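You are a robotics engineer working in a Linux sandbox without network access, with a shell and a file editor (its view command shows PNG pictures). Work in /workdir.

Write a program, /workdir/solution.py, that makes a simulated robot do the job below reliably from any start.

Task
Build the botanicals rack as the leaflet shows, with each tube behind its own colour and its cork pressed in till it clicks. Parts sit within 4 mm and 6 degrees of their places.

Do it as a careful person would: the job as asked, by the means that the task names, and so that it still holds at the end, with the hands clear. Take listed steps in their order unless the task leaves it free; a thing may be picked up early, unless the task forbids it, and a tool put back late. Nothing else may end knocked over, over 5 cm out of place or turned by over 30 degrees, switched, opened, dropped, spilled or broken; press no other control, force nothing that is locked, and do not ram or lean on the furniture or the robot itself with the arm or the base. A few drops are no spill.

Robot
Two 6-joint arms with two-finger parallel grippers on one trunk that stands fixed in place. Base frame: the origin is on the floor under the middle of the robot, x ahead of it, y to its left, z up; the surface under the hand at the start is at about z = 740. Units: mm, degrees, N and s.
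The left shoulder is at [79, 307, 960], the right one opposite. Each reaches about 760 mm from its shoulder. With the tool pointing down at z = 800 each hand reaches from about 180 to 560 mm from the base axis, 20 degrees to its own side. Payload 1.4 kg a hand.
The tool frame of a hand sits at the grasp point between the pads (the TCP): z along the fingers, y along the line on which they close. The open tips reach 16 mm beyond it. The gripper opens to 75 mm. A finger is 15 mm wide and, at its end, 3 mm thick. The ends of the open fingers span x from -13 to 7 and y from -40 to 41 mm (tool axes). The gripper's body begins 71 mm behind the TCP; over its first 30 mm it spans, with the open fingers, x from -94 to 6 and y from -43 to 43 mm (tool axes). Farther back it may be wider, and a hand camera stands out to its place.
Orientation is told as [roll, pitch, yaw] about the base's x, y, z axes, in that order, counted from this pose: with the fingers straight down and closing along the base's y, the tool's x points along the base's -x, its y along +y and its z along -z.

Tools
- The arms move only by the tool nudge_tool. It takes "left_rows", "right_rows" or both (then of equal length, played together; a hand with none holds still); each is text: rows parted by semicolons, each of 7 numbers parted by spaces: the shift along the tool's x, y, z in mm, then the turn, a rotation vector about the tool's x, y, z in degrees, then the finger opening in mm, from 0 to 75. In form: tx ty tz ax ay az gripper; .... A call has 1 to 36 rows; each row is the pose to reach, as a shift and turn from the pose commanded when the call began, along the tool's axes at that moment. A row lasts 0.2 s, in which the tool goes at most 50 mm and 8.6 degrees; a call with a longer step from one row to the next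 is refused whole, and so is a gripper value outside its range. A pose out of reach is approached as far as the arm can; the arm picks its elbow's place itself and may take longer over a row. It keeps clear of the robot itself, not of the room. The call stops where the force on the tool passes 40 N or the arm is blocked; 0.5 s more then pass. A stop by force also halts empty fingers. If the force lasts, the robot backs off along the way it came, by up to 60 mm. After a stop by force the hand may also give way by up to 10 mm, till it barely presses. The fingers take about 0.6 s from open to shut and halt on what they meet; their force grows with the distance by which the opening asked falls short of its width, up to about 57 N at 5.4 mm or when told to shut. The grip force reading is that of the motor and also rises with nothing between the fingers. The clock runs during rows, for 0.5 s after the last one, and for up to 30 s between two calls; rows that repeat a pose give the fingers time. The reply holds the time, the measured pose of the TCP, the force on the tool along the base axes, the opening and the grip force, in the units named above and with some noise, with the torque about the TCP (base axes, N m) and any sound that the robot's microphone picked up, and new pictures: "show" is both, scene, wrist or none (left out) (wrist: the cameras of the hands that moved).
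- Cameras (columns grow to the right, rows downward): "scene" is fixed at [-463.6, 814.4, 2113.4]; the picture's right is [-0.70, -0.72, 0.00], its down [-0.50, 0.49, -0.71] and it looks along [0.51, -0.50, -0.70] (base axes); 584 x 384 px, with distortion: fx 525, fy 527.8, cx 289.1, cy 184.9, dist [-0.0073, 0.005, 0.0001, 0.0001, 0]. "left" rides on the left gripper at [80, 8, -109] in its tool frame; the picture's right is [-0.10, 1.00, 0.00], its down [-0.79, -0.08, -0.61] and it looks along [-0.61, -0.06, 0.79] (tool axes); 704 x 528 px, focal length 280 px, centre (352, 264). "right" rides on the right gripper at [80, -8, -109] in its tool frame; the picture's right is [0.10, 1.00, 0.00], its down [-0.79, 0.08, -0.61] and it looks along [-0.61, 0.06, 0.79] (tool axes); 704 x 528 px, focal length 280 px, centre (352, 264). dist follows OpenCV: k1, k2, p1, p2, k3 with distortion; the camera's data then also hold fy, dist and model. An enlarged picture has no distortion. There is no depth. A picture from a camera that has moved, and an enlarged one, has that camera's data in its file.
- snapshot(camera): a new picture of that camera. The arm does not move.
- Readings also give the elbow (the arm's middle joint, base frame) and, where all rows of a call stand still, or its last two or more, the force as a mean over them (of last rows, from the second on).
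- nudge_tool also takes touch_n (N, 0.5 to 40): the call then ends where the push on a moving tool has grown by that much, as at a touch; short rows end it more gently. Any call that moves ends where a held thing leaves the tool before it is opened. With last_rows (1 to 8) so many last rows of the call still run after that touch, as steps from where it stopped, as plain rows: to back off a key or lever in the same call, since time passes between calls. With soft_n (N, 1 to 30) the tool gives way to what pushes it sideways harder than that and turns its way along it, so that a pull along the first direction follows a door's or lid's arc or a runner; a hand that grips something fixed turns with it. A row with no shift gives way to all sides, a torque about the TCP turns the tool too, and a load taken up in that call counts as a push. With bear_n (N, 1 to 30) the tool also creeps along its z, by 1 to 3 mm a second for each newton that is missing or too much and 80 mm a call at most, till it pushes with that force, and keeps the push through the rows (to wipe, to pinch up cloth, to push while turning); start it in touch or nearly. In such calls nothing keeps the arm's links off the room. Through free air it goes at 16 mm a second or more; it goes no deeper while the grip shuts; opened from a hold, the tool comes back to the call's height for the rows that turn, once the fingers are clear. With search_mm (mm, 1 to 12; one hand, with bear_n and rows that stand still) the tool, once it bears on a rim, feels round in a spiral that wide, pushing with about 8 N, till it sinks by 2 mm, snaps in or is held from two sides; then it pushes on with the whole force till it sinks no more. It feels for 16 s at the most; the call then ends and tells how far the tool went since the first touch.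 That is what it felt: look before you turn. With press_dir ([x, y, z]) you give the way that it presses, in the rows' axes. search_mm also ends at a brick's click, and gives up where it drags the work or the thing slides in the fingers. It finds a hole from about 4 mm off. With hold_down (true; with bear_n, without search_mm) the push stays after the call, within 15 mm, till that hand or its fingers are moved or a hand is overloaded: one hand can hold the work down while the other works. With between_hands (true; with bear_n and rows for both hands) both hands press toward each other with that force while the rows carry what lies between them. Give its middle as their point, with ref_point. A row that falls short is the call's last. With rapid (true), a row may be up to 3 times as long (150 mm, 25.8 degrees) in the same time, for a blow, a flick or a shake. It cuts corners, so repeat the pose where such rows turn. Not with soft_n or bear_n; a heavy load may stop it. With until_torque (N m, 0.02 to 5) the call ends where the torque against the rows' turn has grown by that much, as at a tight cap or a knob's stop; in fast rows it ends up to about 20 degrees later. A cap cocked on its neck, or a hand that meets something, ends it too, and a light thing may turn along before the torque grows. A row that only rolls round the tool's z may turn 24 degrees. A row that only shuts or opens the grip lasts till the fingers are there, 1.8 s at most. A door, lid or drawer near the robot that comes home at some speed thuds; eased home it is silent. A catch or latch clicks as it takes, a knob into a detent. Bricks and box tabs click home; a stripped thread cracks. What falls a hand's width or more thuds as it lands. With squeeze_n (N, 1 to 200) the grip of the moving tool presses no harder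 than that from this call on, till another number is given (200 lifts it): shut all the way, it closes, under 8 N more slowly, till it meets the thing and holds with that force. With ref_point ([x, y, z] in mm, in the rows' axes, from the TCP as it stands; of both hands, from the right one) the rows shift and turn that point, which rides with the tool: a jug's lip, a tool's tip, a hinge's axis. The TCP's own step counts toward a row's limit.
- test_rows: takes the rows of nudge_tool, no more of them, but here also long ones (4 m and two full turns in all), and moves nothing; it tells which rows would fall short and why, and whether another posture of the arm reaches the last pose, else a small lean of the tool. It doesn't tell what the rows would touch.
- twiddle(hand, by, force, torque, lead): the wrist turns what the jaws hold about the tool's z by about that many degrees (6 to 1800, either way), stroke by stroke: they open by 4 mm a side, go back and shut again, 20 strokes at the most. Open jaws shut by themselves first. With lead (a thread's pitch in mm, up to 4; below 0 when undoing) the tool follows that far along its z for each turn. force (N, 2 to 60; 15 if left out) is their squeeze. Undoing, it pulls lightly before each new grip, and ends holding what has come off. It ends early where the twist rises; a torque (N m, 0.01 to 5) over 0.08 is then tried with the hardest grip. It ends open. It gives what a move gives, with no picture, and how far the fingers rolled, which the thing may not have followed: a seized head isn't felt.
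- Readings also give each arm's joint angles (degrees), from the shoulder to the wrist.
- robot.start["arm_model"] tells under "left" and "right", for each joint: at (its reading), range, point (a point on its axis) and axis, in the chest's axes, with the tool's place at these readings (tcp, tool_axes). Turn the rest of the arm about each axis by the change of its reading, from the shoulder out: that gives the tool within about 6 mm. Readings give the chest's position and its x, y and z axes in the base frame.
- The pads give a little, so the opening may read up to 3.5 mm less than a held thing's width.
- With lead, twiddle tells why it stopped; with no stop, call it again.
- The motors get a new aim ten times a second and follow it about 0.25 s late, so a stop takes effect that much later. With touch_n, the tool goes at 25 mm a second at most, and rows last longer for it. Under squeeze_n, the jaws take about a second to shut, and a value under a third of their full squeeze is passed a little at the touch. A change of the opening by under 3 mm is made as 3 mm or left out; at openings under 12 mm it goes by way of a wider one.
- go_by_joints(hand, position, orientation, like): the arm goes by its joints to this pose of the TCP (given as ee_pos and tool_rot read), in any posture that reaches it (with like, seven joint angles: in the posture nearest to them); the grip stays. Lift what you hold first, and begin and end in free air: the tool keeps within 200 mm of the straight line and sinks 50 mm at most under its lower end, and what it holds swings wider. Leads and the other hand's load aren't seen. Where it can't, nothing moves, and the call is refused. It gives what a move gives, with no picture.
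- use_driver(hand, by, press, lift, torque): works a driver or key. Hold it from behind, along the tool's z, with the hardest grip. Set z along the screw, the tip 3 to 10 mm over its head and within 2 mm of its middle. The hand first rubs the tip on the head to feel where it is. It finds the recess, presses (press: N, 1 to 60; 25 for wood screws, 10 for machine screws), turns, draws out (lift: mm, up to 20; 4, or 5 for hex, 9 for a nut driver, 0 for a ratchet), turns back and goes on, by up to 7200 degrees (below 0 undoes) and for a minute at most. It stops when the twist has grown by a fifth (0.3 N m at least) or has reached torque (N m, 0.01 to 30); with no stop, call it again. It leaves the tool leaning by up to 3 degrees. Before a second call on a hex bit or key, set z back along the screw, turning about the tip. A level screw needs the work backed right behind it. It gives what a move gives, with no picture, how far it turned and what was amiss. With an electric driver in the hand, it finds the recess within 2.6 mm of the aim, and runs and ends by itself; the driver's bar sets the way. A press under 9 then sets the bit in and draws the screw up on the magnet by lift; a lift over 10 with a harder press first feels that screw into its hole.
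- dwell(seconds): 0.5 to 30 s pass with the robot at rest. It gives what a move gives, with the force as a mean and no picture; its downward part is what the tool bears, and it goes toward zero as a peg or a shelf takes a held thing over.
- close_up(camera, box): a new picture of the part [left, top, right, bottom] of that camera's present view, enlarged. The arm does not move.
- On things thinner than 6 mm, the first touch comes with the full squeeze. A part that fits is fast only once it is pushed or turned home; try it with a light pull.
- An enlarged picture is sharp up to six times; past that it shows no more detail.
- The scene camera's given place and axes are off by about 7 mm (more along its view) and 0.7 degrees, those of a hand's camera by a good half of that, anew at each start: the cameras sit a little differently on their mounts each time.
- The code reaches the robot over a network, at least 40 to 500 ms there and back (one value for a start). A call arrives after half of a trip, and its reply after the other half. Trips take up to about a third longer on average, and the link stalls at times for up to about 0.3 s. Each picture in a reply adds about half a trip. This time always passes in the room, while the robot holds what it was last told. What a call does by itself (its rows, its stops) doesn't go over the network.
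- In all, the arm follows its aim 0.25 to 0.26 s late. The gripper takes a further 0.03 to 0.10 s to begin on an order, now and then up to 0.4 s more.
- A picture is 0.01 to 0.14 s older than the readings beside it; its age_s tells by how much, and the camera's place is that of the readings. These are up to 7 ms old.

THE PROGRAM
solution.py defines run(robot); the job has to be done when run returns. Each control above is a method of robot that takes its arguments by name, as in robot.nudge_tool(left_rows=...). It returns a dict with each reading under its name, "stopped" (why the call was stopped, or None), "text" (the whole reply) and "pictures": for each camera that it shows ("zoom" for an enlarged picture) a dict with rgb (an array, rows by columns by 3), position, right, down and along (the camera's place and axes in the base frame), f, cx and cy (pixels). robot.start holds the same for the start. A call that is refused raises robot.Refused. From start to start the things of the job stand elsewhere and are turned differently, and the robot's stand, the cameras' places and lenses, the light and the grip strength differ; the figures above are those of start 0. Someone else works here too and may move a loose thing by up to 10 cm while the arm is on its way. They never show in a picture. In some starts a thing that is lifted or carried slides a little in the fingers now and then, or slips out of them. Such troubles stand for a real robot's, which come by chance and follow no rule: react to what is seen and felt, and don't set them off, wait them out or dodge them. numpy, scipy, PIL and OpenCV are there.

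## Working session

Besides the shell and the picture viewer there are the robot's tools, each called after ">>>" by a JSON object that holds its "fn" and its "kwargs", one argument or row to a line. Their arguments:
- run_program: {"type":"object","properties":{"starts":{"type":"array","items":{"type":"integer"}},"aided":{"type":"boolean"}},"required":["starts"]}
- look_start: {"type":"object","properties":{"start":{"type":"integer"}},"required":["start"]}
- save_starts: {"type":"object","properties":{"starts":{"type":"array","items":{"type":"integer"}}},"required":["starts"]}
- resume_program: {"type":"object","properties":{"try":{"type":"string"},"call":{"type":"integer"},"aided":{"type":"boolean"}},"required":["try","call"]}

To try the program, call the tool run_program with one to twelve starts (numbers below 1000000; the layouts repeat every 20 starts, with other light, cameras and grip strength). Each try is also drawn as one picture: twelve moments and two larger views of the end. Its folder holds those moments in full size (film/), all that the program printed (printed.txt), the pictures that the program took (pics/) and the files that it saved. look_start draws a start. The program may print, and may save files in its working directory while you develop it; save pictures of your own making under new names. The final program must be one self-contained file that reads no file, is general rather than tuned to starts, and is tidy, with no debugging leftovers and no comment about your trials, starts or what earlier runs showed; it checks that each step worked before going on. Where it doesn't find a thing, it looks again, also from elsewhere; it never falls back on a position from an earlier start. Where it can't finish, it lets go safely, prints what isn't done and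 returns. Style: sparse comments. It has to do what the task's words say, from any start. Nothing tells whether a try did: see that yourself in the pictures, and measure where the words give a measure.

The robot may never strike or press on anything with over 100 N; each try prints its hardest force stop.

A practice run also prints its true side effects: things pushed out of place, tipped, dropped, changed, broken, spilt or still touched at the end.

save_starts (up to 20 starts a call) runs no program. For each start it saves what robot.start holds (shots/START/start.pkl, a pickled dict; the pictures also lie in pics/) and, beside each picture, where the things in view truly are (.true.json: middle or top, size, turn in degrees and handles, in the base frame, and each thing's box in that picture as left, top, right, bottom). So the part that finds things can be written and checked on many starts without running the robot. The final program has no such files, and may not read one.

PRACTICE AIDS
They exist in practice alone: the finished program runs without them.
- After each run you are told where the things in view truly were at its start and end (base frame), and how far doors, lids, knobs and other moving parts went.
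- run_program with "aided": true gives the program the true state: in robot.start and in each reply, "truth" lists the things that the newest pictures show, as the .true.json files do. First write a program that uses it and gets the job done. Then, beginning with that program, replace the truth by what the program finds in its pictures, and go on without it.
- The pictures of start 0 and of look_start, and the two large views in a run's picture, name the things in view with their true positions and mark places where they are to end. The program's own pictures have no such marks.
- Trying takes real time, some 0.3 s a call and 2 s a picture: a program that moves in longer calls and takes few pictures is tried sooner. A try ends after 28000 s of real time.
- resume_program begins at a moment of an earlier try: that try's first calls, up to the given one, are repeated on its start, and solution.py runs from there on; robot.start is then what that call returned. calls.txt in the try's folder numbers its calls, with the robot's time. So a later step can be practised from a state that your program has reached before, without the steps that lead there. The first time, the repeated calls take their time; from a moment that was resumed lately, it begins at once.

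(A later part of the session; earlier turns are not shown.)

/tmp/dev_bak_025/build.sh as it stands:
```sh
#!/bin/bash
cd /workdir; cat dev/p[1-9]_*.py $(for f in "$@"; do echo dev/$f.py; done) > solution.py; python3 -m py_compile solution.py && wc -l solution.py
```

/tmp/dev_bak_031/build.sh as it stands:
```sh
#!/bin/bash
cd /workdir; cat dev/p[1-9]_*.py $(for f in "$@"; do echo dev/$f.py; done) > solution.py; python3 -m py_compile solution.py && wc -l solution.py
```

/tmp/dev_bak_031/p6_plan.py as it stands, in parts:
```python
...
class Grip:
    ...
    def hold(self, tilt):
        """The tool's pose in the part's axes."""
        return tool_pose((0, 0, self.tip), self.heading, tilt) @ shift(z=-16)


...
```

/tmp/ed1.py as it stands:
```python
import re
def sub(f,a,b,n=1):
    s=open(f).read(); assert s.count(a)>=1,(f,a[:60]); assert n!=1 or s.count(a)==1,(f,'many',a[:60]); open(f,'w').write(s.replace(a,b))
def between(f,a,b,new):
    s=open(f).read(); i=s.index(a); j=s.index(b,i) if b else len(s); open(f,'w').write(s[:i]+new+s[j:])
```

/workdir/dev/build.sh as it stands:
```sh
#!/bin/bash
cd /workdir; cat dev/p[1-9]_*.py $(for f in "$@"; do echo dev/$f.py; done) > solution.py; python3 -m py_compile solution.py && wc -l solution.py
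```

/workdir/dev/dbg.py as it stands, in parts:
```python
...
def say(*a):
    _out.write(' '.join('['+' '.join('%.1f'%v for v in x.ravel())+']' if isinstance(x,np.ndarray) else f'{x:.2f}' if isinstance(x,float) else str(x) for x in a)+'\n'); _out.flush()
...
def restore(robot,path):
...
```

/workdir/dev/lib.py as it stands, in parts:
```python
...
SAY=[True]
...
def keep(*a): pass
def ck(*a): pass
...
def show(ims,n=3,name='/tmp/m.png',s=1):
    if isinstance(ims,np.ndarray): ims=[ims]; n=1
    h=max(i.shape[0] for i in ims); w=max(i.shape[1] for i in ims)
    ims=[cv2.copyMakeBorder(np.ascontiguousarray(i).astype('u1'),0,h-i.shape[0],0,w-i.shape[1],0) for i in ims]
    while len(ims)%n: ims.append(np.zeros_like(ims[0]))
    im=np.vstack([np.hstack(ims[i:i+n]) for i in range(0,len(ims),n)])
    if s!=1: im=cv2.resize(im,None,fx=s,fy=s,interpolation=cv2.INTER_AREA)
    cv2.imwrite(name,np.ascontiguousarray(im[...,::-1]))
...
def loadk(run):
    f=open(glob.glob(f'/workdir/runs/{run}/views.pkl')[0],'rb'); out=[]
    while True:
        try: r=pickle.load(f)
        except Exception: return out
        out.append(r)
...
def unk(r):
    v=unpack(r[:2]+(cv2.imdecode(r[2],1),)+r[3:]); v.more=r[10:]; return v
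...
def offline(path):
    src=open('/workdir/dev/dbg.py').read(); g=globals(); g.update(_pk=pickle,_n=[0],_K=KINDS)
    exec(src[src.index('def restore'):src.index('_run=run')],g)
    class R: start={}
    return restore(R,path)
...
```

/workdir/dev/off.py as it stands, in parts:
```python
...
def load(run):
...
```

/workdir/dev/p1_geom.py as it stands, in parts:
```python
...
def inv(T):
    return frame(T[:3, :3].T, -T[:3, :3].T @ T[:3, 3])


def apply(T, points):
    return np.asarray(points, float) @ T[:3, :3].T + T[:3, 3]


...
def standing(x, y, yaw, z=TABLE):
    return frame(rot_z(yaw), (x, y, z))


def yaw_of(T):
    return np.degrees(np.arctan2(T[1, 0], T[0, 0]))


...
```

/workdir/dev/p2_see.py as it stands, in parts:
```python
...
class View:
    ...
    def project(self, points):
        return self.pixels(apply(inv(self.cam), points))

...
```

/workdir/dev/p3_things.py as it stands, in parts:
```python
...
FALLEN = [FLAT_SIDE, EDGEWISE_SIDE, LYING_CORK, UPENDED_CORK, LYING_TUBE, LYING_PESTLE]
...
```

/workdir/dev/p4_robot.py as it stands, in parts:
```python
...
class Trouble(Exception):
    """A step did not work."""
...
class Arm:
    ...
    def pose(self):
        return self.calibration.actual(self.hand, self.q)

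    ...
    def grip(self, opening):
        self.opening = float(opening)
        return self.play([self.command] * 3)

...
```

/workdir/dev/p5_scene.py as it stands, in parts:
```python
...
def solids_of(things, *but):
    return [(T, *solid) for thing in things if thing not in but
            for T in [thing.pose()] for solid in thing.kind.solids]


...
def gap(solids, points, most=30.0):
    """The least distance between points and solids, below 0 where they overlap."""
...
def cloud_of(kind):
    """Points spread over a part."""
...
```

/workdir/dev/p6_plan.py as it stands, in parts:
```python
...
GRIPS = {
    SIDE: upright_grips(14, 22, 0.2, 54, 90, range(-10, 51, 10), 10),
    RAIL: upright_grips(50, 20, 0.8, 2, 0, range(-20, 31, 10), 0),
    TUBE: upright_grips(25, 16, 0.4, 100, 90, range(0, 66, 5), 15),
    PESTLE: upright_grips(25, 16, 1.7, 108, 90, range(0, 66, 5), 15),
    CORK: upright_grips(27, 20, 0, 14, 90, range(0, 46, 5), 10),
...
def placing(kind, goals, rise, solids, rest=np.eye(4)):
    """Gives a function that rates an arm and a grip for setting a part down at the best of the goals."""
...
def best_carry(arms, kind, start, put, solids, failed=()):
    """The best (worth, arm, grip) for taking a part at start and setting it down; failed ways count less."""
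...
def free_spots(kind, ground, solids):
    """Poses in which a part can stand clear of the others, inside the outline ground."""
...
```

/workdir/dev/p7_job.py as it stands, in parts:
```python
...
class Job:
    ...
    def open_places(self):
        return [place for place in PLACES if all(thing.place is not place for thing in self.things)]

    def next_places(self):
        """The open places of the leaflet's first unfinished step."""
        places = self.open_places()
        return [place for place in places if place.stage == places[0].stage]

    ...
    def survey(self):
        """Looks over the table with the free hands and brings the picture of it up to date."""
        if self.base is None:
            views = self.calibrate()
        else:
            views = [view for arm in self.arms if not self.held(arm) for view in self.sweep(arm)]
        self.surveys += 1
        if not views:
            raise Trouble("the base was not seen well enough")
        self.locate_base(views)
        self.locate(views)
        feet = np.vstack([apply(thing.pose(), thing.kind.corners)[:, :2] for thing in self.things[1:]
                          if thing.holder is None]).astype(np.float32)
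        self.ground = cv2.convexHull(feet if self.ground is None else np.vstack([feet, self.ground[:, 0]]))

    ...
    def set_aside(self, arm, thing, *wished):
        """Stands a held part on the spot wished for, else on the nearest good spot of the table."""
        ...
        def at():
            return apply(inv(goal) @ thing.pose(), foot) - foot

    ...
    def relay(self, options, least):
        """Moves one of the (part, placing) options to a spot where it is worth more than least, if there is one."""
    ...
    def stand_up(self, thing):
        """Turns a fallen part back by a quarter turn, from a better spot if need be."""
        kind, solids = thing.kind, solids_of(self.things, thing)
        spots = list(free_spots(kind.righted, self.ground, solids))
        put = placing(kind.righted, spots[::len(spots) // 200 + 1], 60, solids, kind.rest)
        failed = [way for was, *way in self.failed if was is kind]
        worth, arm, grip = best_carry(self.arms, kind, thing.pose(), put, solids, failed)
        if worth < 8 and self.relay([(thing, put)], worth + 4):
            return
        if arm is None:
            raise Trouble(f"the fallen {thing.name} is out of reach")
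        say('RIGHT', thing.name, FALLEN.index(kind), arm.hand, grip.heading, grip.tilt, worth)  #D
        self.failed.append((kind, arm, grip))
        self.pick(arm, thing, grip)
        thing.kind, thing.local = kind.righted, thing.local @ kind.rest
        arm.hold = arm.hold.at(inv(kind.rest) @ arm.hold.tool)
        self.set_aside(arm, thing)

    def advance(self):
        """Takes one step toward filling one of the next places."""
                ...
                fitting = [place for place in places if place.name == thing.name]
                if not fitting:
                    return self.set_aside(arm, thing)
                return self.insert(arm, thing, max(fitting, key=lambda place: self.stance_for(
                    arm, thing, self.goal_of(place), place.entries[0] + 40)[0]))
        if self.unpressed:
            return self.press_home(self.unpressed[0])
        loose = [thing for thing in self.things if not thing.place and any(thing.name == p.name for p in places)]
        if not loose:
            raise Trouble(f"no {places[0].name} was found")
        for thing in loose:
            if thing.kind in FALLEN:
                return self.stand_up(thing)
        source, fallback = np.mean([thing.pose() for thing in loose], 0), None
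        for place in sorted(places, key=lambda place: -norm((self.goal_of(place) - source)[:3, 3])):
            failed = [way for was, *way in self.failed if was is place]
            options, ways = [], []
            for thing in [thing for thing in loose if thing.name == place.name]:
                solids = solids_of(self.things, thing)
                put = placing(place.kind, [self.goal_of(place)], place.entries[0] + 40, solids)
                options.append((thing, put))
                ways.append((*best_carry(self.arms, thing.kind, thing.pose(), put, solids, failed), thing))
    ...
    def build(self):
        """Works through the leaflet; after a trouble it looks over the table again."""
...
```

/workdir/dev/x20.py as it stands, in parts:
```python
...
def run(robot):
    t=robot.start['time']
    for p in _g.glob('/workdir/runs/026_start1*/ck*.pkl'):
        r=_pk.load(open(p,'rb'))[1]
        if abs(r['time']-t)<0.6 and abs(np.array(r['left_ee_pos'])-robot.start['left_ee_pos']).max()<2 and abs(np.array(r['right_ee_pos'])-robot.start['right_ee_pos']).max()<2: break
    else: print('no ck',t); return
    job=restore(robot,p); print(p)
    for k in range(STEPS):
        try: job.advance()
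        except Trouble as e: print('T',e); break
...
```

```bash
cd /workdir; cat > /tmp/t90.py <<'EOF'
import sys,time; exec(open('/workdir/dev/lib.py').read())
rng=np.random.default_rng(int(sys.argv[2]) if len(sys.argv)>2 else 0); SAY[0]=False
for fi in map(int,sys.argv[1].split(',')):
  fk=FALLEN[fi]
  for d in sorted(glob.glob('runs/031_start*'))[::3]:
    cks=sorted(glob.glob(d+'/ck*.pkl'),key=lambda p:int(re.findall(r'ck(\d+)',p)[0]))
    for c in cks[1:]:
        job=offline(c)
        if job.next_places()[0].kind.name==fk.name: break
    th=next(t for t in job.things if t.kind.name==fk.name and not t.place)
    solids=solids_of(job.things,th); p=th.pose()[:2,3]
    for k in range(2000):
        T=standing(*(p+rng.normal(0,30+k/10,2)),rng.uniform(0,360))
        if gap(solids,apply(T,cloud_of(fk)))>3: break
    th.kind=fk; th.put(T); t0=time.time(); out=[]
    spots=list(free_spots(fk.righted,job.ground,solids))
    put=placing(fk.righted,spots[::len(spots)//200+1],60,solids,fk.rest)
    w,a,g=best_carry(job.arms,fk,T,put,solids)
    puts={(a.hand[0],round(g.heading)%360,round(g.tilt)):round(put(a,g)) for a in job.arms for g in GRIPS[fk] if put(a,g)>-99}
    if d.endswith('116'): print(puts)
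    s=f'{fi} {d[-3:]} at {T[:2,3].round()} yaw {yaw_of(T):.0f} spots {len(spots)} direct {w:.1f} '+(f'{a.hand} {g.heading:.0f} {g.tilt:.0f}' if a else '')+f' t {time.time()-t0:.1f}'
    if w<8:
        job.pick=lambda arm,thing,grip: out.append(f'{arm.hand} {grip.heading:.0f} {grip.tilt:.0f}')
        job.set_aside=lambda arm,thing,spot: out.append(f'{spot[:2,3]} {yaw_of(spot):.0f} onward {best_carry(job.arms,fk,spot,put,solids)[0]:.1f}')
        job.relay([(th,put)],w+4); s+=f' relay {out} t {time.time()-t0:.1f}'
    print(s,flush=True)
EOF
(timeout 560 python3 /tmp/t90.py 0,1,4 > /tmp/o1.txt 2>&1 &) ; timeout 560 python3 /tmp/t90.py 2,3,5 > /tmp/o2.txt 2>&1; sleep 5; cat /tmp/o1.txt /tmp/o2.txt
```

```text
{('l', 0, -25): 18, ('l', 0, -33): 18, ('l', 0, -40): 18, ('l', 0, -45): 18, ('l', 180, 30): 11, ('l', 180, 40): 15, ('l', 180, 45): 16, ('l', 180, 50): 16, ('l', 180, 55): 16, ('r', 0, -25): 17, ('r', 0, -33): 18, ('r', 0, -40): 18, ('r', 0, -45): 18, ('r', 180, 30): 10, ('r', 180, 40): 16, ('r', 180, 45): 16, ('r', 180, 50): 16, ('r', 180, 55): 16}
0 116 at [399. 254.] yaw 15 spots 281 direct -inf  t 5.2 relay ['left -0 -0', '[400. 250.] 100 onward 20.8'] t 11.1
0 119 at [368. 286.] yaw -164 spots 193 direct -inf  t 6.4 relay [] t 10.4
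0 124 at [229. 143.] yaw 1 spots 366 direct -inf  t 5.4 relay [] t 13.9
0 132 at [236. 211.] yaw -97 spots 173 direct 19.9 right 180 40 t 5.8
{('l', 0, -25): 17, ('l', 0, -33): 18, ('l', 0, -40): 18, ('l', 0, -45): 18, ('l', 180, 40): 16, ('l', 180, 45): 16, ('l', 180, 50): 16, ('l', 180, 55): 16, ('r', 0, -25): 17, ('r', 0, -33): 18, ('r', 0, -40): 18, ('r', 0, -45): 18, ('r', 180, 30): 12, ('r', 180, 40): 16, ('r', 180, 45): 16, ('r', 180, 50): 16, ('r', 180, 55): 16}
1 116 at [408. 289.] yaw 10 spots 281 direct -inf  t 4.8 relay ['left -0 -0', '[400. 250.] -80 onward 21.7'] t 11.4
1 119 at [356. 260.] yaw -1 spots 193 direct 17.9 left -0 -25 t 7.4
1 124 at [239. 148.] yaw -126 spots 366 direct -inf  t 7.4 relay ['left 180 -33', '[460. 130.] -120 onward 20.9'] t 18.1
1 132 at [275. 211.] yaw 49 spots 173 direct -inf  t 4.5 relay ['right -0 30', '[370. 160.] 60 onward 21.2'] t 10.0
{('l', 0, -25): 18, ('l', 0, -33): 18, ('l', 0, -40): 18, ('l', 0, -45): 18, ('l', 180, 30): 15, ('l', 180, 40): 16, ('l', 180, 45): 16, ('l', 180, 50): 16, ('l', 180, 55): 16, ('r', 0, -25): 18, ('r', 0, -33): 18, ('r', 0, -40): 18, ('r', 0, -45): 18, ('r', 180, 30): 14, ('r', 180, 40): 16, ('r', 180, 45): 16, ('r', 180, 50): 16, ('r', 180, 55): 16}
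4 116 at [ 465. -407.] yaw -77 spots 80 direct -inf  t 23.1 relay ['right -0 -0', '[ 340. -140.] 80 onward 22.6'] t 29.8
4 119 at [ 502. -411.] yaw 51 spots 72 direct -inf  t 18.7 relay ['right -0 45', '[340. 100.] 60 onward 21.3'] t 31.6
4 124 at [ 567. -445.] yaw 179 spots 91 direct -inf  t 27.2 relay [] t 39.4
4 132 at [ 384. -439.] yaw -67 spots 67 direct -inf  t 20.9 relay ['right -0 -0', '[ 310. -170.] 80 onward 22.5'] t 28.7
{('l', 0, -40): 18, ('l', 0, -45): 18, ('l', 180, 45): 10, ('l', 180, 50): 16, ('l', 180, 55): 16, ('r', 0, -40): 18, ('r', 0, -45): 18, ('r', 180, 45): 10, ('r', 180, 50): 16, ('r', 180, 55): 17}
2 116 at [575. 204.] yaw 15 spots 84 direct -inf  t 24.0 relay ['left -0 30', '[340. -80.] -60 onward 17.6'] t 30.5
2 119 at [573. 225.] yaw -31 spots 78 direct -inf  t 25.9 relay ['left -0 30', '[340. 310.] 80 onward 18.9'] t 32.5
2 124 at [472. 239.] yaw -164 spots 105 direct -inf  t 37.3 relay ['left 180 30', '[ 280. -200.] 100 onward 18.9'] t 43.6
2 132 at [379. 311.] yaw 1 spots 74 direct -inf  t 25.0 relay ['left -0 -0', '[310. 280.] 60 onward 19.3'] t 29.6
{('l', 0, -40): 14, ('l', 0, -45): 18, ('l', 180, 50): 16, ('l', 180, 55): 16, ('r', 0, -40): 14, ('r', 0, -45): 18, ('r', 180, 50): 15, ('r', 180, 55): 16}
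3 116 at [501. 202.] yaw -97 spots 1446 direct 19.6 left 180 50 t 3.6
3 119 at [548. 224.] yaw -165 spots 1192 direct 19.6 left 180 50 t 4.0
3 124 at [445. 241.] yaw 10 spots 1658 direct 19.2 left 180 50 t 4.2
3 132 at [458. 310.] yaw -127 spots 1237 direct 19.7 left 180 50 t 5.1
{('l', 0, -25): 18, ('l', 0, -33): 18, ('l', 0, -40): 18, ('l', 0, -45): 18, ('l', 180, 30): 15, ('l', 180, 40): 16, ('l', 180, 45): 16, ('l', 180, 50): 16, ('l', 180, 55): 16, ('r', 0, -25): 18, ('r', 0, -33): 18, ('r', 0, -40): 18, ('r', 0, -45): 18, ('r', 180, 30): 14, ('r', 180, 40): 16, ('r', 180, 45): 16, ('r', 180, 50): 16, ('r', 180, 55): 16}
5 116 at [ 454. -264.] yaw -77 spots 105 direct 19.1 right -0 -25 t 29.7
5 119 at [ 484. -180.] yaw -2 spots 105 direct -inf  t 29.7 relay [] t 46.8
5 124 at [ 517. -328.] yaw -77 spots 123 direct -inf  t 36.5 relay ['right 180 -0', '[280. 100.] -100 onward 22.3'] t 51.1
5 132 at [ 502. -313.] yaw 51 spots 96 direct -inf  t 27.7 relay ['right -0 -0', '[ 310. -140.] 80 onward 22.6'] t 34.0
```

```bash
cd /workdir; cat > /tmp/t91.py <<'EOF'
import sys,time; exec(open('/workdir/dev/lib.py').read())
rng=np.random.default_rng(1); SAY[0]=False
for fi in (0,1,2,4):
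  fk=FALLEN[fi]; res=[]
  for d in sorted(glob.glob('runs/031_start*')):
    cks=sorted(glob.glob(d+'/ck*.pkl'),key=lambda p:int(re.findall(r'ck(\d+)',p)[0]))
    for c in cks[1:]:
        job=offline(c)
        if job.next_places()[0].kind.name==fk.name and (fi>1 or len(job.next_places())==1): break
    th=next(t for t in job.things if t.kind.name==fk.name and not t.place)
    solids=solids_of(job.things,th); p=th.pose()[:2,3]
    for n in range(8):
      for k in range(2000):
        T=standing(*(p+rng.normal(0,30+k/10,2)),rng.uniform(0,360))
        if gap(solids,apply(T,cloud_of(fk)))>1: break
      w=[best_carry(job.arms,fk,T,lambda a,g:18,s)[0] for s in (solids,[])]
      res.append((w[0]>-99,w[1]>-99))
      if w[0]<-99 and fi<2: print(fi,d[-3:],T[:2,3].round(),round(yaw_of(T)),'gap',round(gap(solids,apply(T,cloud_of(fk)))),'free',round(w[1]) if w[1]>-99 else None)
  print(fi,np.mean(res,0))
EOF
python3 /tmp/t91.py
```

```text
0 116 [387. 297.] -7 gap 2 free 25
0 131 [352. 277.] 48 gap 9 free 24
0 [0.98 1.  ]
1 [1. 1.]
2 [0.85 0.96]
4 [0.66 0.97]
```

```bash
cd /workdir; cat > /tmp/e91.py <<'EOF'
exec(open('/tmp/ed1.py').read())
P7='/workdir/dev/p7_job.py'
sub(P7,'''        if not loose:
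            raise Trouble(f"no {places[0].name} was found")
        for thing in loose:
            if thing.kind in FALLEN:
                return self.stand_up(thing)
''','''        if any(thing.kind in FALLEN and self.stand_up(thing) for thing in loose):
            return
        loose = [thing for thing in loose if thing.kind not in FALLEN]
        if not loose:
            raise Trouble(f"no {places[0].name} was found within reach")
''')
sub(P7,'''        """Turns a fallen part back by a quarter turn, from a better spot if need be."""''','''        """Turns a fallen part back by a quarter turn, or lays it where that can be done; False if out of reach."""''')
sub(P7,'''worth + 4):
            return
        if arm is None:
            raise Trouble(f"the fallen {thing.name} is out of reach")
''','''worth + 4):
            return True
        if arm is None:
            return False
''')
sub(P7,'''        arm.hold = arm.hold.at(inv(kind.rest) @ arm.hold.tool)
        self.set_aside(arm, thing)
''','''        arm.hold = arm.hold.at(inv(kind.rest) @ arm.hold.tool)
        self.set_aside(arm, thing)
        return True
''')
sub(P7,'''        self.surveys += 1
''','''        self.surveys += 1
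        [keep('survey', view) for view in views]  #D
''')
EOF
python3 /tmp/e91.py; cat > dev/x21.py <<'EOF'

import glob as _g
class Done(Exception): pass
def resumed(robot):
    t=robot.start['time']
    for p in sorted(_g.glob('/workdir/runs/0[2-9]*_start*/ck*.pkl'),reverse=True):
        try: r=_pk.load(open(p,'rb'))[1]
        except Exception: continue
        if abs(r['time']-t)<0.6 and abs(np.array(r['left_ee_pos'])-robot.start['left_ee_pos']).max()<2 and abs(np.array(r['right_ee_pos'])-robot.start['right_ee_pos']).max()<2:
            print(p); return restore(robot,p)
    print('no ck',t)
def limited(job,done):
    global ck; _ck=ck
    def ck(job,tag=''):
        _ck(job,tag)
        if done(job): raise Done
    try: job.build()
    except Done: pass
    except Exception:
        import traceback; say(traceback.format_exc()); print('CRASH',traceback.format_exc()[-300:])
def run(robot):
    job=resumed(robot); n=len(job.open_places())
    limited(job,lambda job:len(job.open_places())<=n-STEPS)
STEPS=1
EOF
dev/build.sh dbg x21; grep -n "^CK\|TROUBLE" runs/026_start104/log.txt | head -5;  grep -n "^CK\|TROUBLE" runs/026_start111/log.txt | head -8
```

```text
2131 solution.py
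1:CK 0 True t 0.00 cpu 0.61
87:CK 27 False t 46.10 cpu 8.02
212:CK 77 False t 131.30 cpu 9.83
265:CK 101 False t 178.30 cpu 16.42
301:TROUBLE the side has slipped
1:CK 0 True t 0.00 cpu 0.63
87:CK 27 False t 43.10 cpu 7.61
258:TROUBLE the side does not go in
259:CK 101 True t 170.20 cpu 9.16
293:CK 117 False t 196.50 cpu 15.06
446:TROUBLE the side does not go in
447:CK 186 True t 318.30 cpu 16.49
475:CK 201 False t 341.30 cpu 22.30
```

```bash
cd /workdir; grep -n "^CK\|TROUBLE" runs/026_start104/log.txt | sed -n 5,7p;  grep -n "^CK\|TROUBLE" runs/026_start111/log.txt | sed -n 9,12p; ls runs/026_start104 | head -30 | tr '\n' ' '
```

```text
301:TROUBLE the side has slipped
302:CK 117 True t 211.20 cpu 16.81
344:CK 143 False t 257.40 cpu 24.86
509:CK 217 False t 377.10 cpu 23.96
539:TROUBLE the left arm was stopped on its way: stopped in row 4 (left hand): the held thing left the tool; the commanded pose is now the measured one
540:CK 228 True t 395.20 cpu 24.38
589:CK 254 False t 435.80 cpu 31.69
calls.txt ck0.pkl ck101.pkl ck117.pkl ck143.pkl ck169.pkl ck195.pkl ck221.pkl ck247.pkl ck27.pkl ck273.pkl ck77.pkl film.png log.txt printed.txt solution.py views.pkl 
```

>>> {"fn": "resume_program", "kwargs": {
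  "try": "026_start104",
  "call": 117,
  "aided": true
}}

```text
start 104: the program ran to its end; ended at 644 s after 201 calls; force stops 0; side effects: none; picture: runs/032_start104/film.png
truly, at the start (base frame, mm): slate rack base middle [413.0, -100.0, 752.0], turned -70.0 degrees; rack side middle [350.0, 120.0, 786.0], turned -131.0 degrees; rack side middle [267.0, 159.0, 786.0], turned -104.0 degrees; holed rail middle [259.0, -154.0, 746.0], turned -89.0 degrees; juniper tube middle [453.0, -392.0, 807.0], turned -83.0 degrees; coriander tube middle [387.0, -345.0, 807.0], turned -83.0 degrees; pink pepper tube middle [460.0, -446.0, 807.0], turned -83.0 degrees; lemon peel tube middle [401.0, -454.0, 807.0], turned -83.0 degrees; cardamom tube middle [394.0, -399.0, 807.0], turned -83.0 degrees; pestle middle [446.0, -337.0, 813.0], turned -83.0 degrees; cork middle [525.0, 171.0, 753.0], turned -64.0 degrees; cork middle [332.0, 186.0, 753.0], turned -61.0 degrees; cork middle [381.0, 281.0, 753.0], turned -88.0 degrees; cork middle [432.0, 207.0, 753.0], turned -101.0 degrees; cork middle [480.0, 277.0, 753.0], turned 9.0 degrees; filling block middle [424.0, -396.0, 758.0], turned -83.0 degrees
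truly, at the end (base frame, mm): slate rack base middle [413.0, -100.0, 752.0], turned -70.0 degrees; rack side middle [365.0, 31.0, 796.0], turned -71.0 degrees; rack side middle [287.0, 19.0, 747.0], turned 111.0 degrees; holed rail middle [252.0, -156.0, 746.0], turned -85.0 degrees; juniper tube middle [453.0, -392.0, 807.0], turned -83.0 degrees; coriander tube middle [387.0, -345.0, 807.0], turned -83.0 degrees; pink pepper tube middle [460.0, -446.0, 807.0], turned -83.0 degrees; lemon peel tube middle [401.0, -454.0, 807.0], turned -83.0 degrees; cardamom tube middle [394.0, -399.0, 807.0], turned -83.0 degrees; pestle middle [446.0, -337.0, 813.0], turned -83.0 degrees; cork middle [525.0, 171.0, 753.0], turned -64.0 degrees; cork middle [332.0, 186.0, 753.0], turned -61.0 degrees; cork middle [381.0, 281.0, 753.0], turned -88.0 degrees; cork middle [432.0, 207.0, 753.0], turned -101.0 degrees; cork middle [480.0, 277.0, 753.0], turned 9.0 degrees; filling block middle [424.0, -396.0, 758.0], turned -83.0 degrees
/workdir/runs/026_start104/ck117.pkl
Trouble: no side was found within reach
Trouble: no side was found within reach
Trouble: no side was found within reach
Trouble: no side was found within reach
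Trouble: no side was found within reach
Trouble: the fingers missed the side
Trouble: no side was found within reach
```

```bash
cd /workdir; grep -v "^ #\|settle\|@.*survey\|refind\|TRUE" runs/032_start104/log.txt | cut -c1-110 | head -24; grep -n "RIGHT\|RELAY\|PLAN\|TROUBLE\|TRUE rack side\|grasp\|  stand\|  close" runs/032_start104/log.txt | cut -c1-130 | head -40
```

```text
CK 117 True t 211.20 cpu 1.09
travel right [280.0 -430.0 1010.0]
travel left [280.0 430.0 1010.0]
  base 0.84 1799 [-0.3 0.3 0.4 1.3 -0.2 1.4]
  find side - 0.49258122 0.35 [288.6 28.6] 13.80
  find side - 0.42704868 0.44 [308.0 2.9] 46.94
  find side - 0.41482353 0.52 [245.7 -89.1] -11.29
  find side 0 0.6064766 0.79 [266.1 -251.1] 92.86
  find side 0 0.49149543 0.44 [297.0 21.6] 73.80
  find side 0 0.47715238 0.80 [266.1 -251.6] 92.86
  find side 1 0.668522 0.46 [317.9 20.4] -78.10
  find side 1 0.49162805 0.49 [314.8 41.1] -73.88
  find side 1 0.48034558 0.43 [279.0 -18.7] -170.65
  there? side base 0.30 [0.1 0.0 15.8 -8.7 -3.6 0.0]
CK 143 False t 257.70 cpu 16.55
TROUBLE no side was found within reach
CK 143 True t 257.70 cpu 16.55
travel right [280.0 -430.0 1010.0]
travel left [280.0 430.0 1010.0]
  base 0.83 1797 [-0.2 -0.2 -0.1 0.4 0.3 -0.0]
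  find side - 0.37507692 0.40 [305.4 42.4] 159.65
  find side - 0.36293167 0.51 [299.9 24.0] 25.69
  find side - 0.33770013 0.32 [262.0 -160.2] 84.47
  find side 0 0.7713354 0.75 [267.8 -253.0] -87.70
4:   TRUE rack side [365.0 31.0 796.0] -71.00 [750.0, 842.0]
5:   TRUE rack side [303.0 25.0 764.0] -169.00 [740.0, 787.0]
79:TROUBLE no side was found within reach
141:TROUBLE no side was found within reach
203:TROUBLE no side was found within reach
265:TROUBLE no side was found within reach
327:TROUBLE no side was found within reach
388:RIGHT side 1 left 180.00 30.00 13.07
397:  stand side 0.50 130 [-0.1 0.1 8.8 -8.8 4.4 3.0]
402:   TRUE rack side [295.0 23.0 760.0] -162.00 [740.0, 779.0]
408:  close side 0.34 252 [0.0 -0.1 0.4 0.4 -0.2 0.3]
409:   TRUE rack side [291.0 22.0 759.0] -160.00 [740.0, 778.0]
424:   TRUE rack side [287.0 19.0 747.0] 111.00 [740.0, 754.0]
427:grasp miss [-8.3 0.0 -1.1] 0.00
430:TROUBLE the fingers missed the side
491:TROUBLE no side was found within reach
```

```bash
cd /workdir; cat > /tmp/t92.py <<'EOF'
exec(open('/workdir/dev/lib.py').read())
K=loadk('032_start104'); print(len(K),[ (i,r[0]) for i,r in enumerate(K) if r[0]!='survey'])
def crop(v,p,h=70,s=2.2):
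    u=np.int32(v.project(np.array([p]))[0]); im=(255*(v.rgb/255)**.75).astype('u1'); im=cv2.copyMakeBorder(im,300,300,300,300,0); u=np.clip(u+300,h,1000)
    return cv2.resize(im[u[1]-h:u[1]+h,u[0]-h:u[0]+h],None,fx=s,fy=s,interpolation=cv2.INTER_CUBIC)
show([crop(unk(K[i]),(303,25,764)) for i in (2,3,4,5)]+[crop(unk(K[i]),(287,19,747)) for i in (-10,-9,-8,-7)],4)
EOF
python3 /tmp/t92.py; ls -la runs/032_start104/views.pkl; tail -14 runs/032_start104/log.txt | cut -c1-100
```

```text
86 [(72, 'stand'), (73, 'close')]
-rw-r--r-- 1 agent agent 45428997 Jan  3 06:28 runs/032_start104/views.pkl
  refind cork 0.95
  refind cork 0.89
  refind cork 0.94
  find side - 0.3397936 0.45 [240.3 -90.8] -13.06
  find side - 0.32506353 0.32 [275.8 60.8] 132.07
  find side - 0.30045444 0.53 [265.1 -32.7] 10.59
  find side 0 0.7363427 0.75 [287.6 20.1] -68.07
  find side 0 0.59344786 0.82 [269.7 -269.0] 95.87
  find side 0 0.57542783 0.88 [288.1 21.8] -68.32
  find side 1 0.54601115 0.47 [279.8 25.6] 126.77
  find side 1 0.44234282 0.41 [279.6 20.0] 150.73
  find side 1 0.42117265 0.39 [282.2 -19.2] 36.59
CK 318 False t 644.00 cpu 112.27
TROUBLE no side was found within reach
```

View /tmp/m.png

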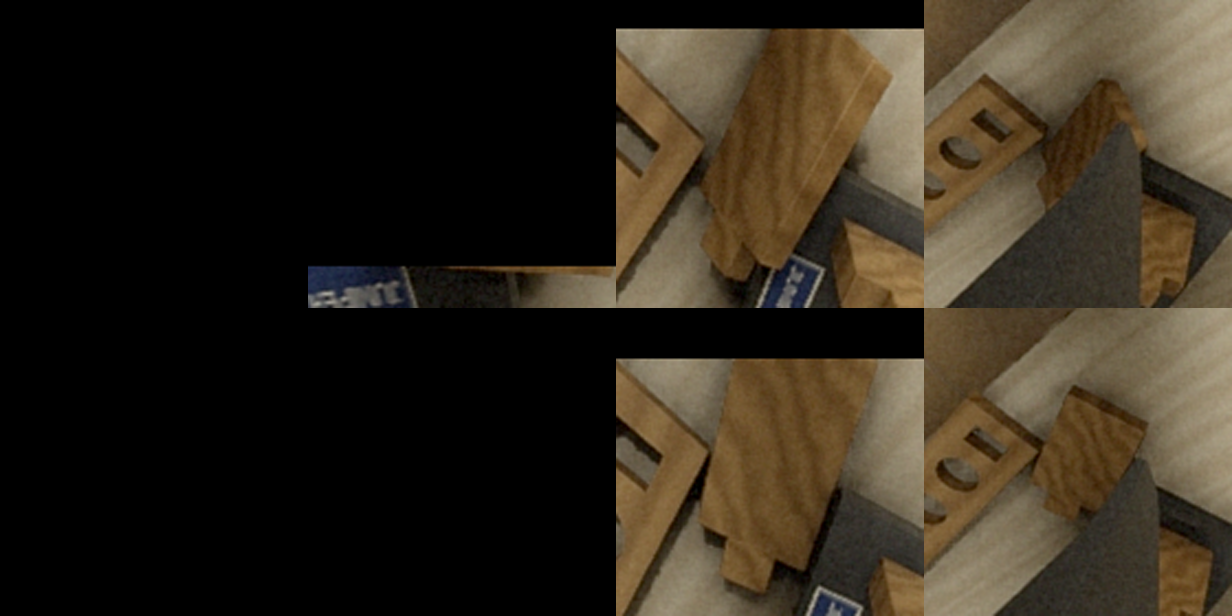

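```bash
cd /workdir; sed -n 290,301p runs/026_start104/log.txt | cut -c1-190; sed -n 531,539p runs/026_start111/log.txt | cut -c1-190; sed -n 186,203p dev/p2_see.py; sed -n 256,314p dev/p2_see.py
```

```text
 #113 r 6 [-0.5 0.0 -1.5 0.0 0.0 0.0 36.0]  -> [294.0 72.9 811.8] F [0.0 -1.1 0.0] w 36.00  
   settle [0.4 0.7 1.8] 0.41
 #114 r 6 [-0.6 -0.3 -1.2 0.0 0.0 0.0 36.0]  -> [293.6 72.4 812.1] F [-0.2 -0.3 -0.4] w 36.00  
   settle [0.7 1.3 1.5] 0.53
 #115 r 6 [-0.9 -0.6 -1.0 0.0 0.0 0.0 36.0]  -> [295.0 74.6 815.1] F [-0.1 -1.2 -0.5] w 36.00  
   settle [-0.5 -1.0 -1.6] 0.30
 #116 r 3 [0.0 0.0 0.0 0.0 0.0 0.0 0.0]  -> [294.9 74.6 815.1] F [-0.3 0.2 0.1] w 13.10  
grasp miss [-1.0 -0.7 -1.4] 13.10
   TRUE rack side [303.0 25.0 764.0] -169.00 [740.0, 787.0]
   GRIPPED side [-5.8 -71.4 -57.3] z 820.36 w 0.00
 #117 r 8 [-4.9 3.5 -39.5 0.0 0.0 0.0 0.0]  -> [294.6 73.2 850.1] F [-0.7 0.2 -0.9] w 0.00 stopped in row 8 (right hand): the held thing left the tool; the commanded pose is now the measured
TROUBLE the side has slipped
   GRIPPED side [4.2 1.2 0.1] z 822.91 w 13.20
 #227 l 8 [-6.3 -2.2 -39.4 0.0 0.0 0.0 0.0]  -> [325.7 281.2 845.4] F [-1.1 -0.3 0.1] w 13.20  
travel left [324.0 287.0 866.0] [424.0 106.0 871.0]
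   TRUE rack side [401.0 258.0 758.0] -99.00 [741.0, 774.0]
   TRUE cork [394.0 214.0 753.0] -85.00 [740.0, 767.0]
   TRUE cork [447.0 291.0 753.0] -171.00 [740.0, 766.0]
   SLIP side [23.4 77.5 -82.1] z 841.58 w 0.00
 #228 l 6 [-1.1 -0.7 -18.9 -0.0 0.8 -0.1 0.0]  -> [325.6 281.3 864.0] F [-0.5 0.2 -1.6] w 0.00 stopped in row 4 (left hand): the held thing left the tool; the commanded pose is now the measu
TROUBLE the left arm was stopped on its way: stopped in row 4 (left hand): the held thing left the tool; the commanded pose is now the measured one
def hides(solids, eye, points):
    """Which points lie behind any of the solids (pose, low, high, round) seen from eye."""
    hidden = np.zeros(len(points), bool)
    for T, low, high, is_round in solids:
        o = apply(inv(T), eye)
        d = apply(inv(T), points) - o + 1e-9
        t0, t1 = (np.array(low) - o) / d, (np.array(high) - o) / d
        enter, leave = np.minimum(t0, t1).max(1), np.maximum(t0, t1).min(1)
        if is_round:
            a, b = (d[:, :2] ** 2).sum(1), d[:, :2] @ o[:2]
            gap = b * b - a * (o[:2] @ o[:2] - high[0] ** 2)
            root = np.sqrt(np.maximum(gap, 0))
            enter = np.maximum(enter, (-b - root) / a)
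            leave = np.where(gap > 0, np.minimum(leave, (root - b) / a), -1)
        hidden |= (enter < leave) & (leave > 0) & (enter < 1 - 0.7 / norm(d, axis=1))
    return hidden


def snap(views, T, edges_of, steps, solids, grain, doubt=0.0):
    """Tries a grid of steps, grain millimetres apart, and keeps the one whose outline stands out most."""
    score = -doubt - 1e-3 * norm(steps - np.eye(4), axis=(1, 2))
    for view in views:
        edges, uv, _, out = in_sight(view, T, edges_of(apply(inv(T), view.cam[:3, 3])), solids)
        if len(edges) < 8:
            continue
        edges, out = edges[::1 + len(edges) // 120], out[::1 + len(edges) // 120]
        to_cam = inv(view.cam) @ T @ steps
        X = edges[:, :3] @ to_cam[:, :3, :3].transpose(0, 2, 1) + to_cam[:, None, :3, 3]
        uv, across = view.pixels(X), out * np.maximum(0.6 * grain * view.f / np.maximum(X[..., 2:], 30), 1.5)
        change = sample(view.tones, uv + across) - sample(view.tones, uv - across)
        light, warm, kinds = change[..., 0], change[..., 1] + change[..., 2], edges[:, 9]
        sharp = np.select([kinds == DARK, kinds == LIGHT, kinds == WARM],
                          [light, -light, 0.3 * abs(light) - warm], 0.4 * norm(change, axis=-1))
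        seen = sample(view.free, uv + across) * sample(view.free, uv - across)
        score += (np.tanh(sharp / 0.3) * seen).sum(1)
    return T @ steps[score.argmax()]


def step_grid(*ranges):
    """All steps from six lists: turns about x, y, z (degrees), shifts along them."""
    return np.array([step_frame(np.r_[np.array(x[:3]) * DEG, x[3:]]) for x in itertools.product(*ranges)])


class Fit:
    """A fitted pose: info is what the pictures alone tell, good the share of edges met."""

    def __init__(self, T, info, good, count):
        self.T, self.info, self.good, self.count = T, info, good, count


def fit_pose(views, T, edges_of, prior, reaches=(6, 3, 2), solids=(), anchor=None):
    """Moves a thing's pose until its edges lie on those in the views."""
    anchor = T if anchor is None else anchor
    for reach in reaches:
        matches = []
        for view in views:
            zoom = view.f / 280
            edges = edges_of(apply(inv(T), view.cam[:3, 3]))
            matches.append((view, zoom ** 0.5) + edge_matches(
                view, T, edges, solids, reach * zoom ** (1 if reach > 2 else 0.6)))
        for scale in (reach / 2, reach / 3, reach / 5, reach / 5):
            info, pull, met, count = np.zeros((6, 6)), np.zeros(6), 0.0, 0
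            for view, coarse, P, target, out, clear in matches:
                to_cam = inv(view.cam) @ T
                X = apply(to_cam, P)
                miss = ((view.pixels(X) - target) * out).sum(1) / coarse
                G = np.c_[out, -(out * X[:, :2]).sum(1) / X[:, 2]] * view.f / X[:, 2:] / coarse
                G = G @ to_cam[:3, :3]
                jac = np.c_[np.cross(P, G), G]
                weight = clear / (1 + (miss / scale) ** 2) ** 1.5 / (2.5 * scale) ** 2
                info += jac.T @ (jac * weight[:, None])
                pull += jac.T @ (weight * miss)
                met += ((abs(miss) < 0.9) & (clear > 0.2)).sum()
                count += len(P)
            T = T @ step_frame(-np.linalg.solve(info + prior, pull + prior @ frame_step(inv(anchor) @ T)))
    return Fit(T, info, met / max(count, 1), count)
```

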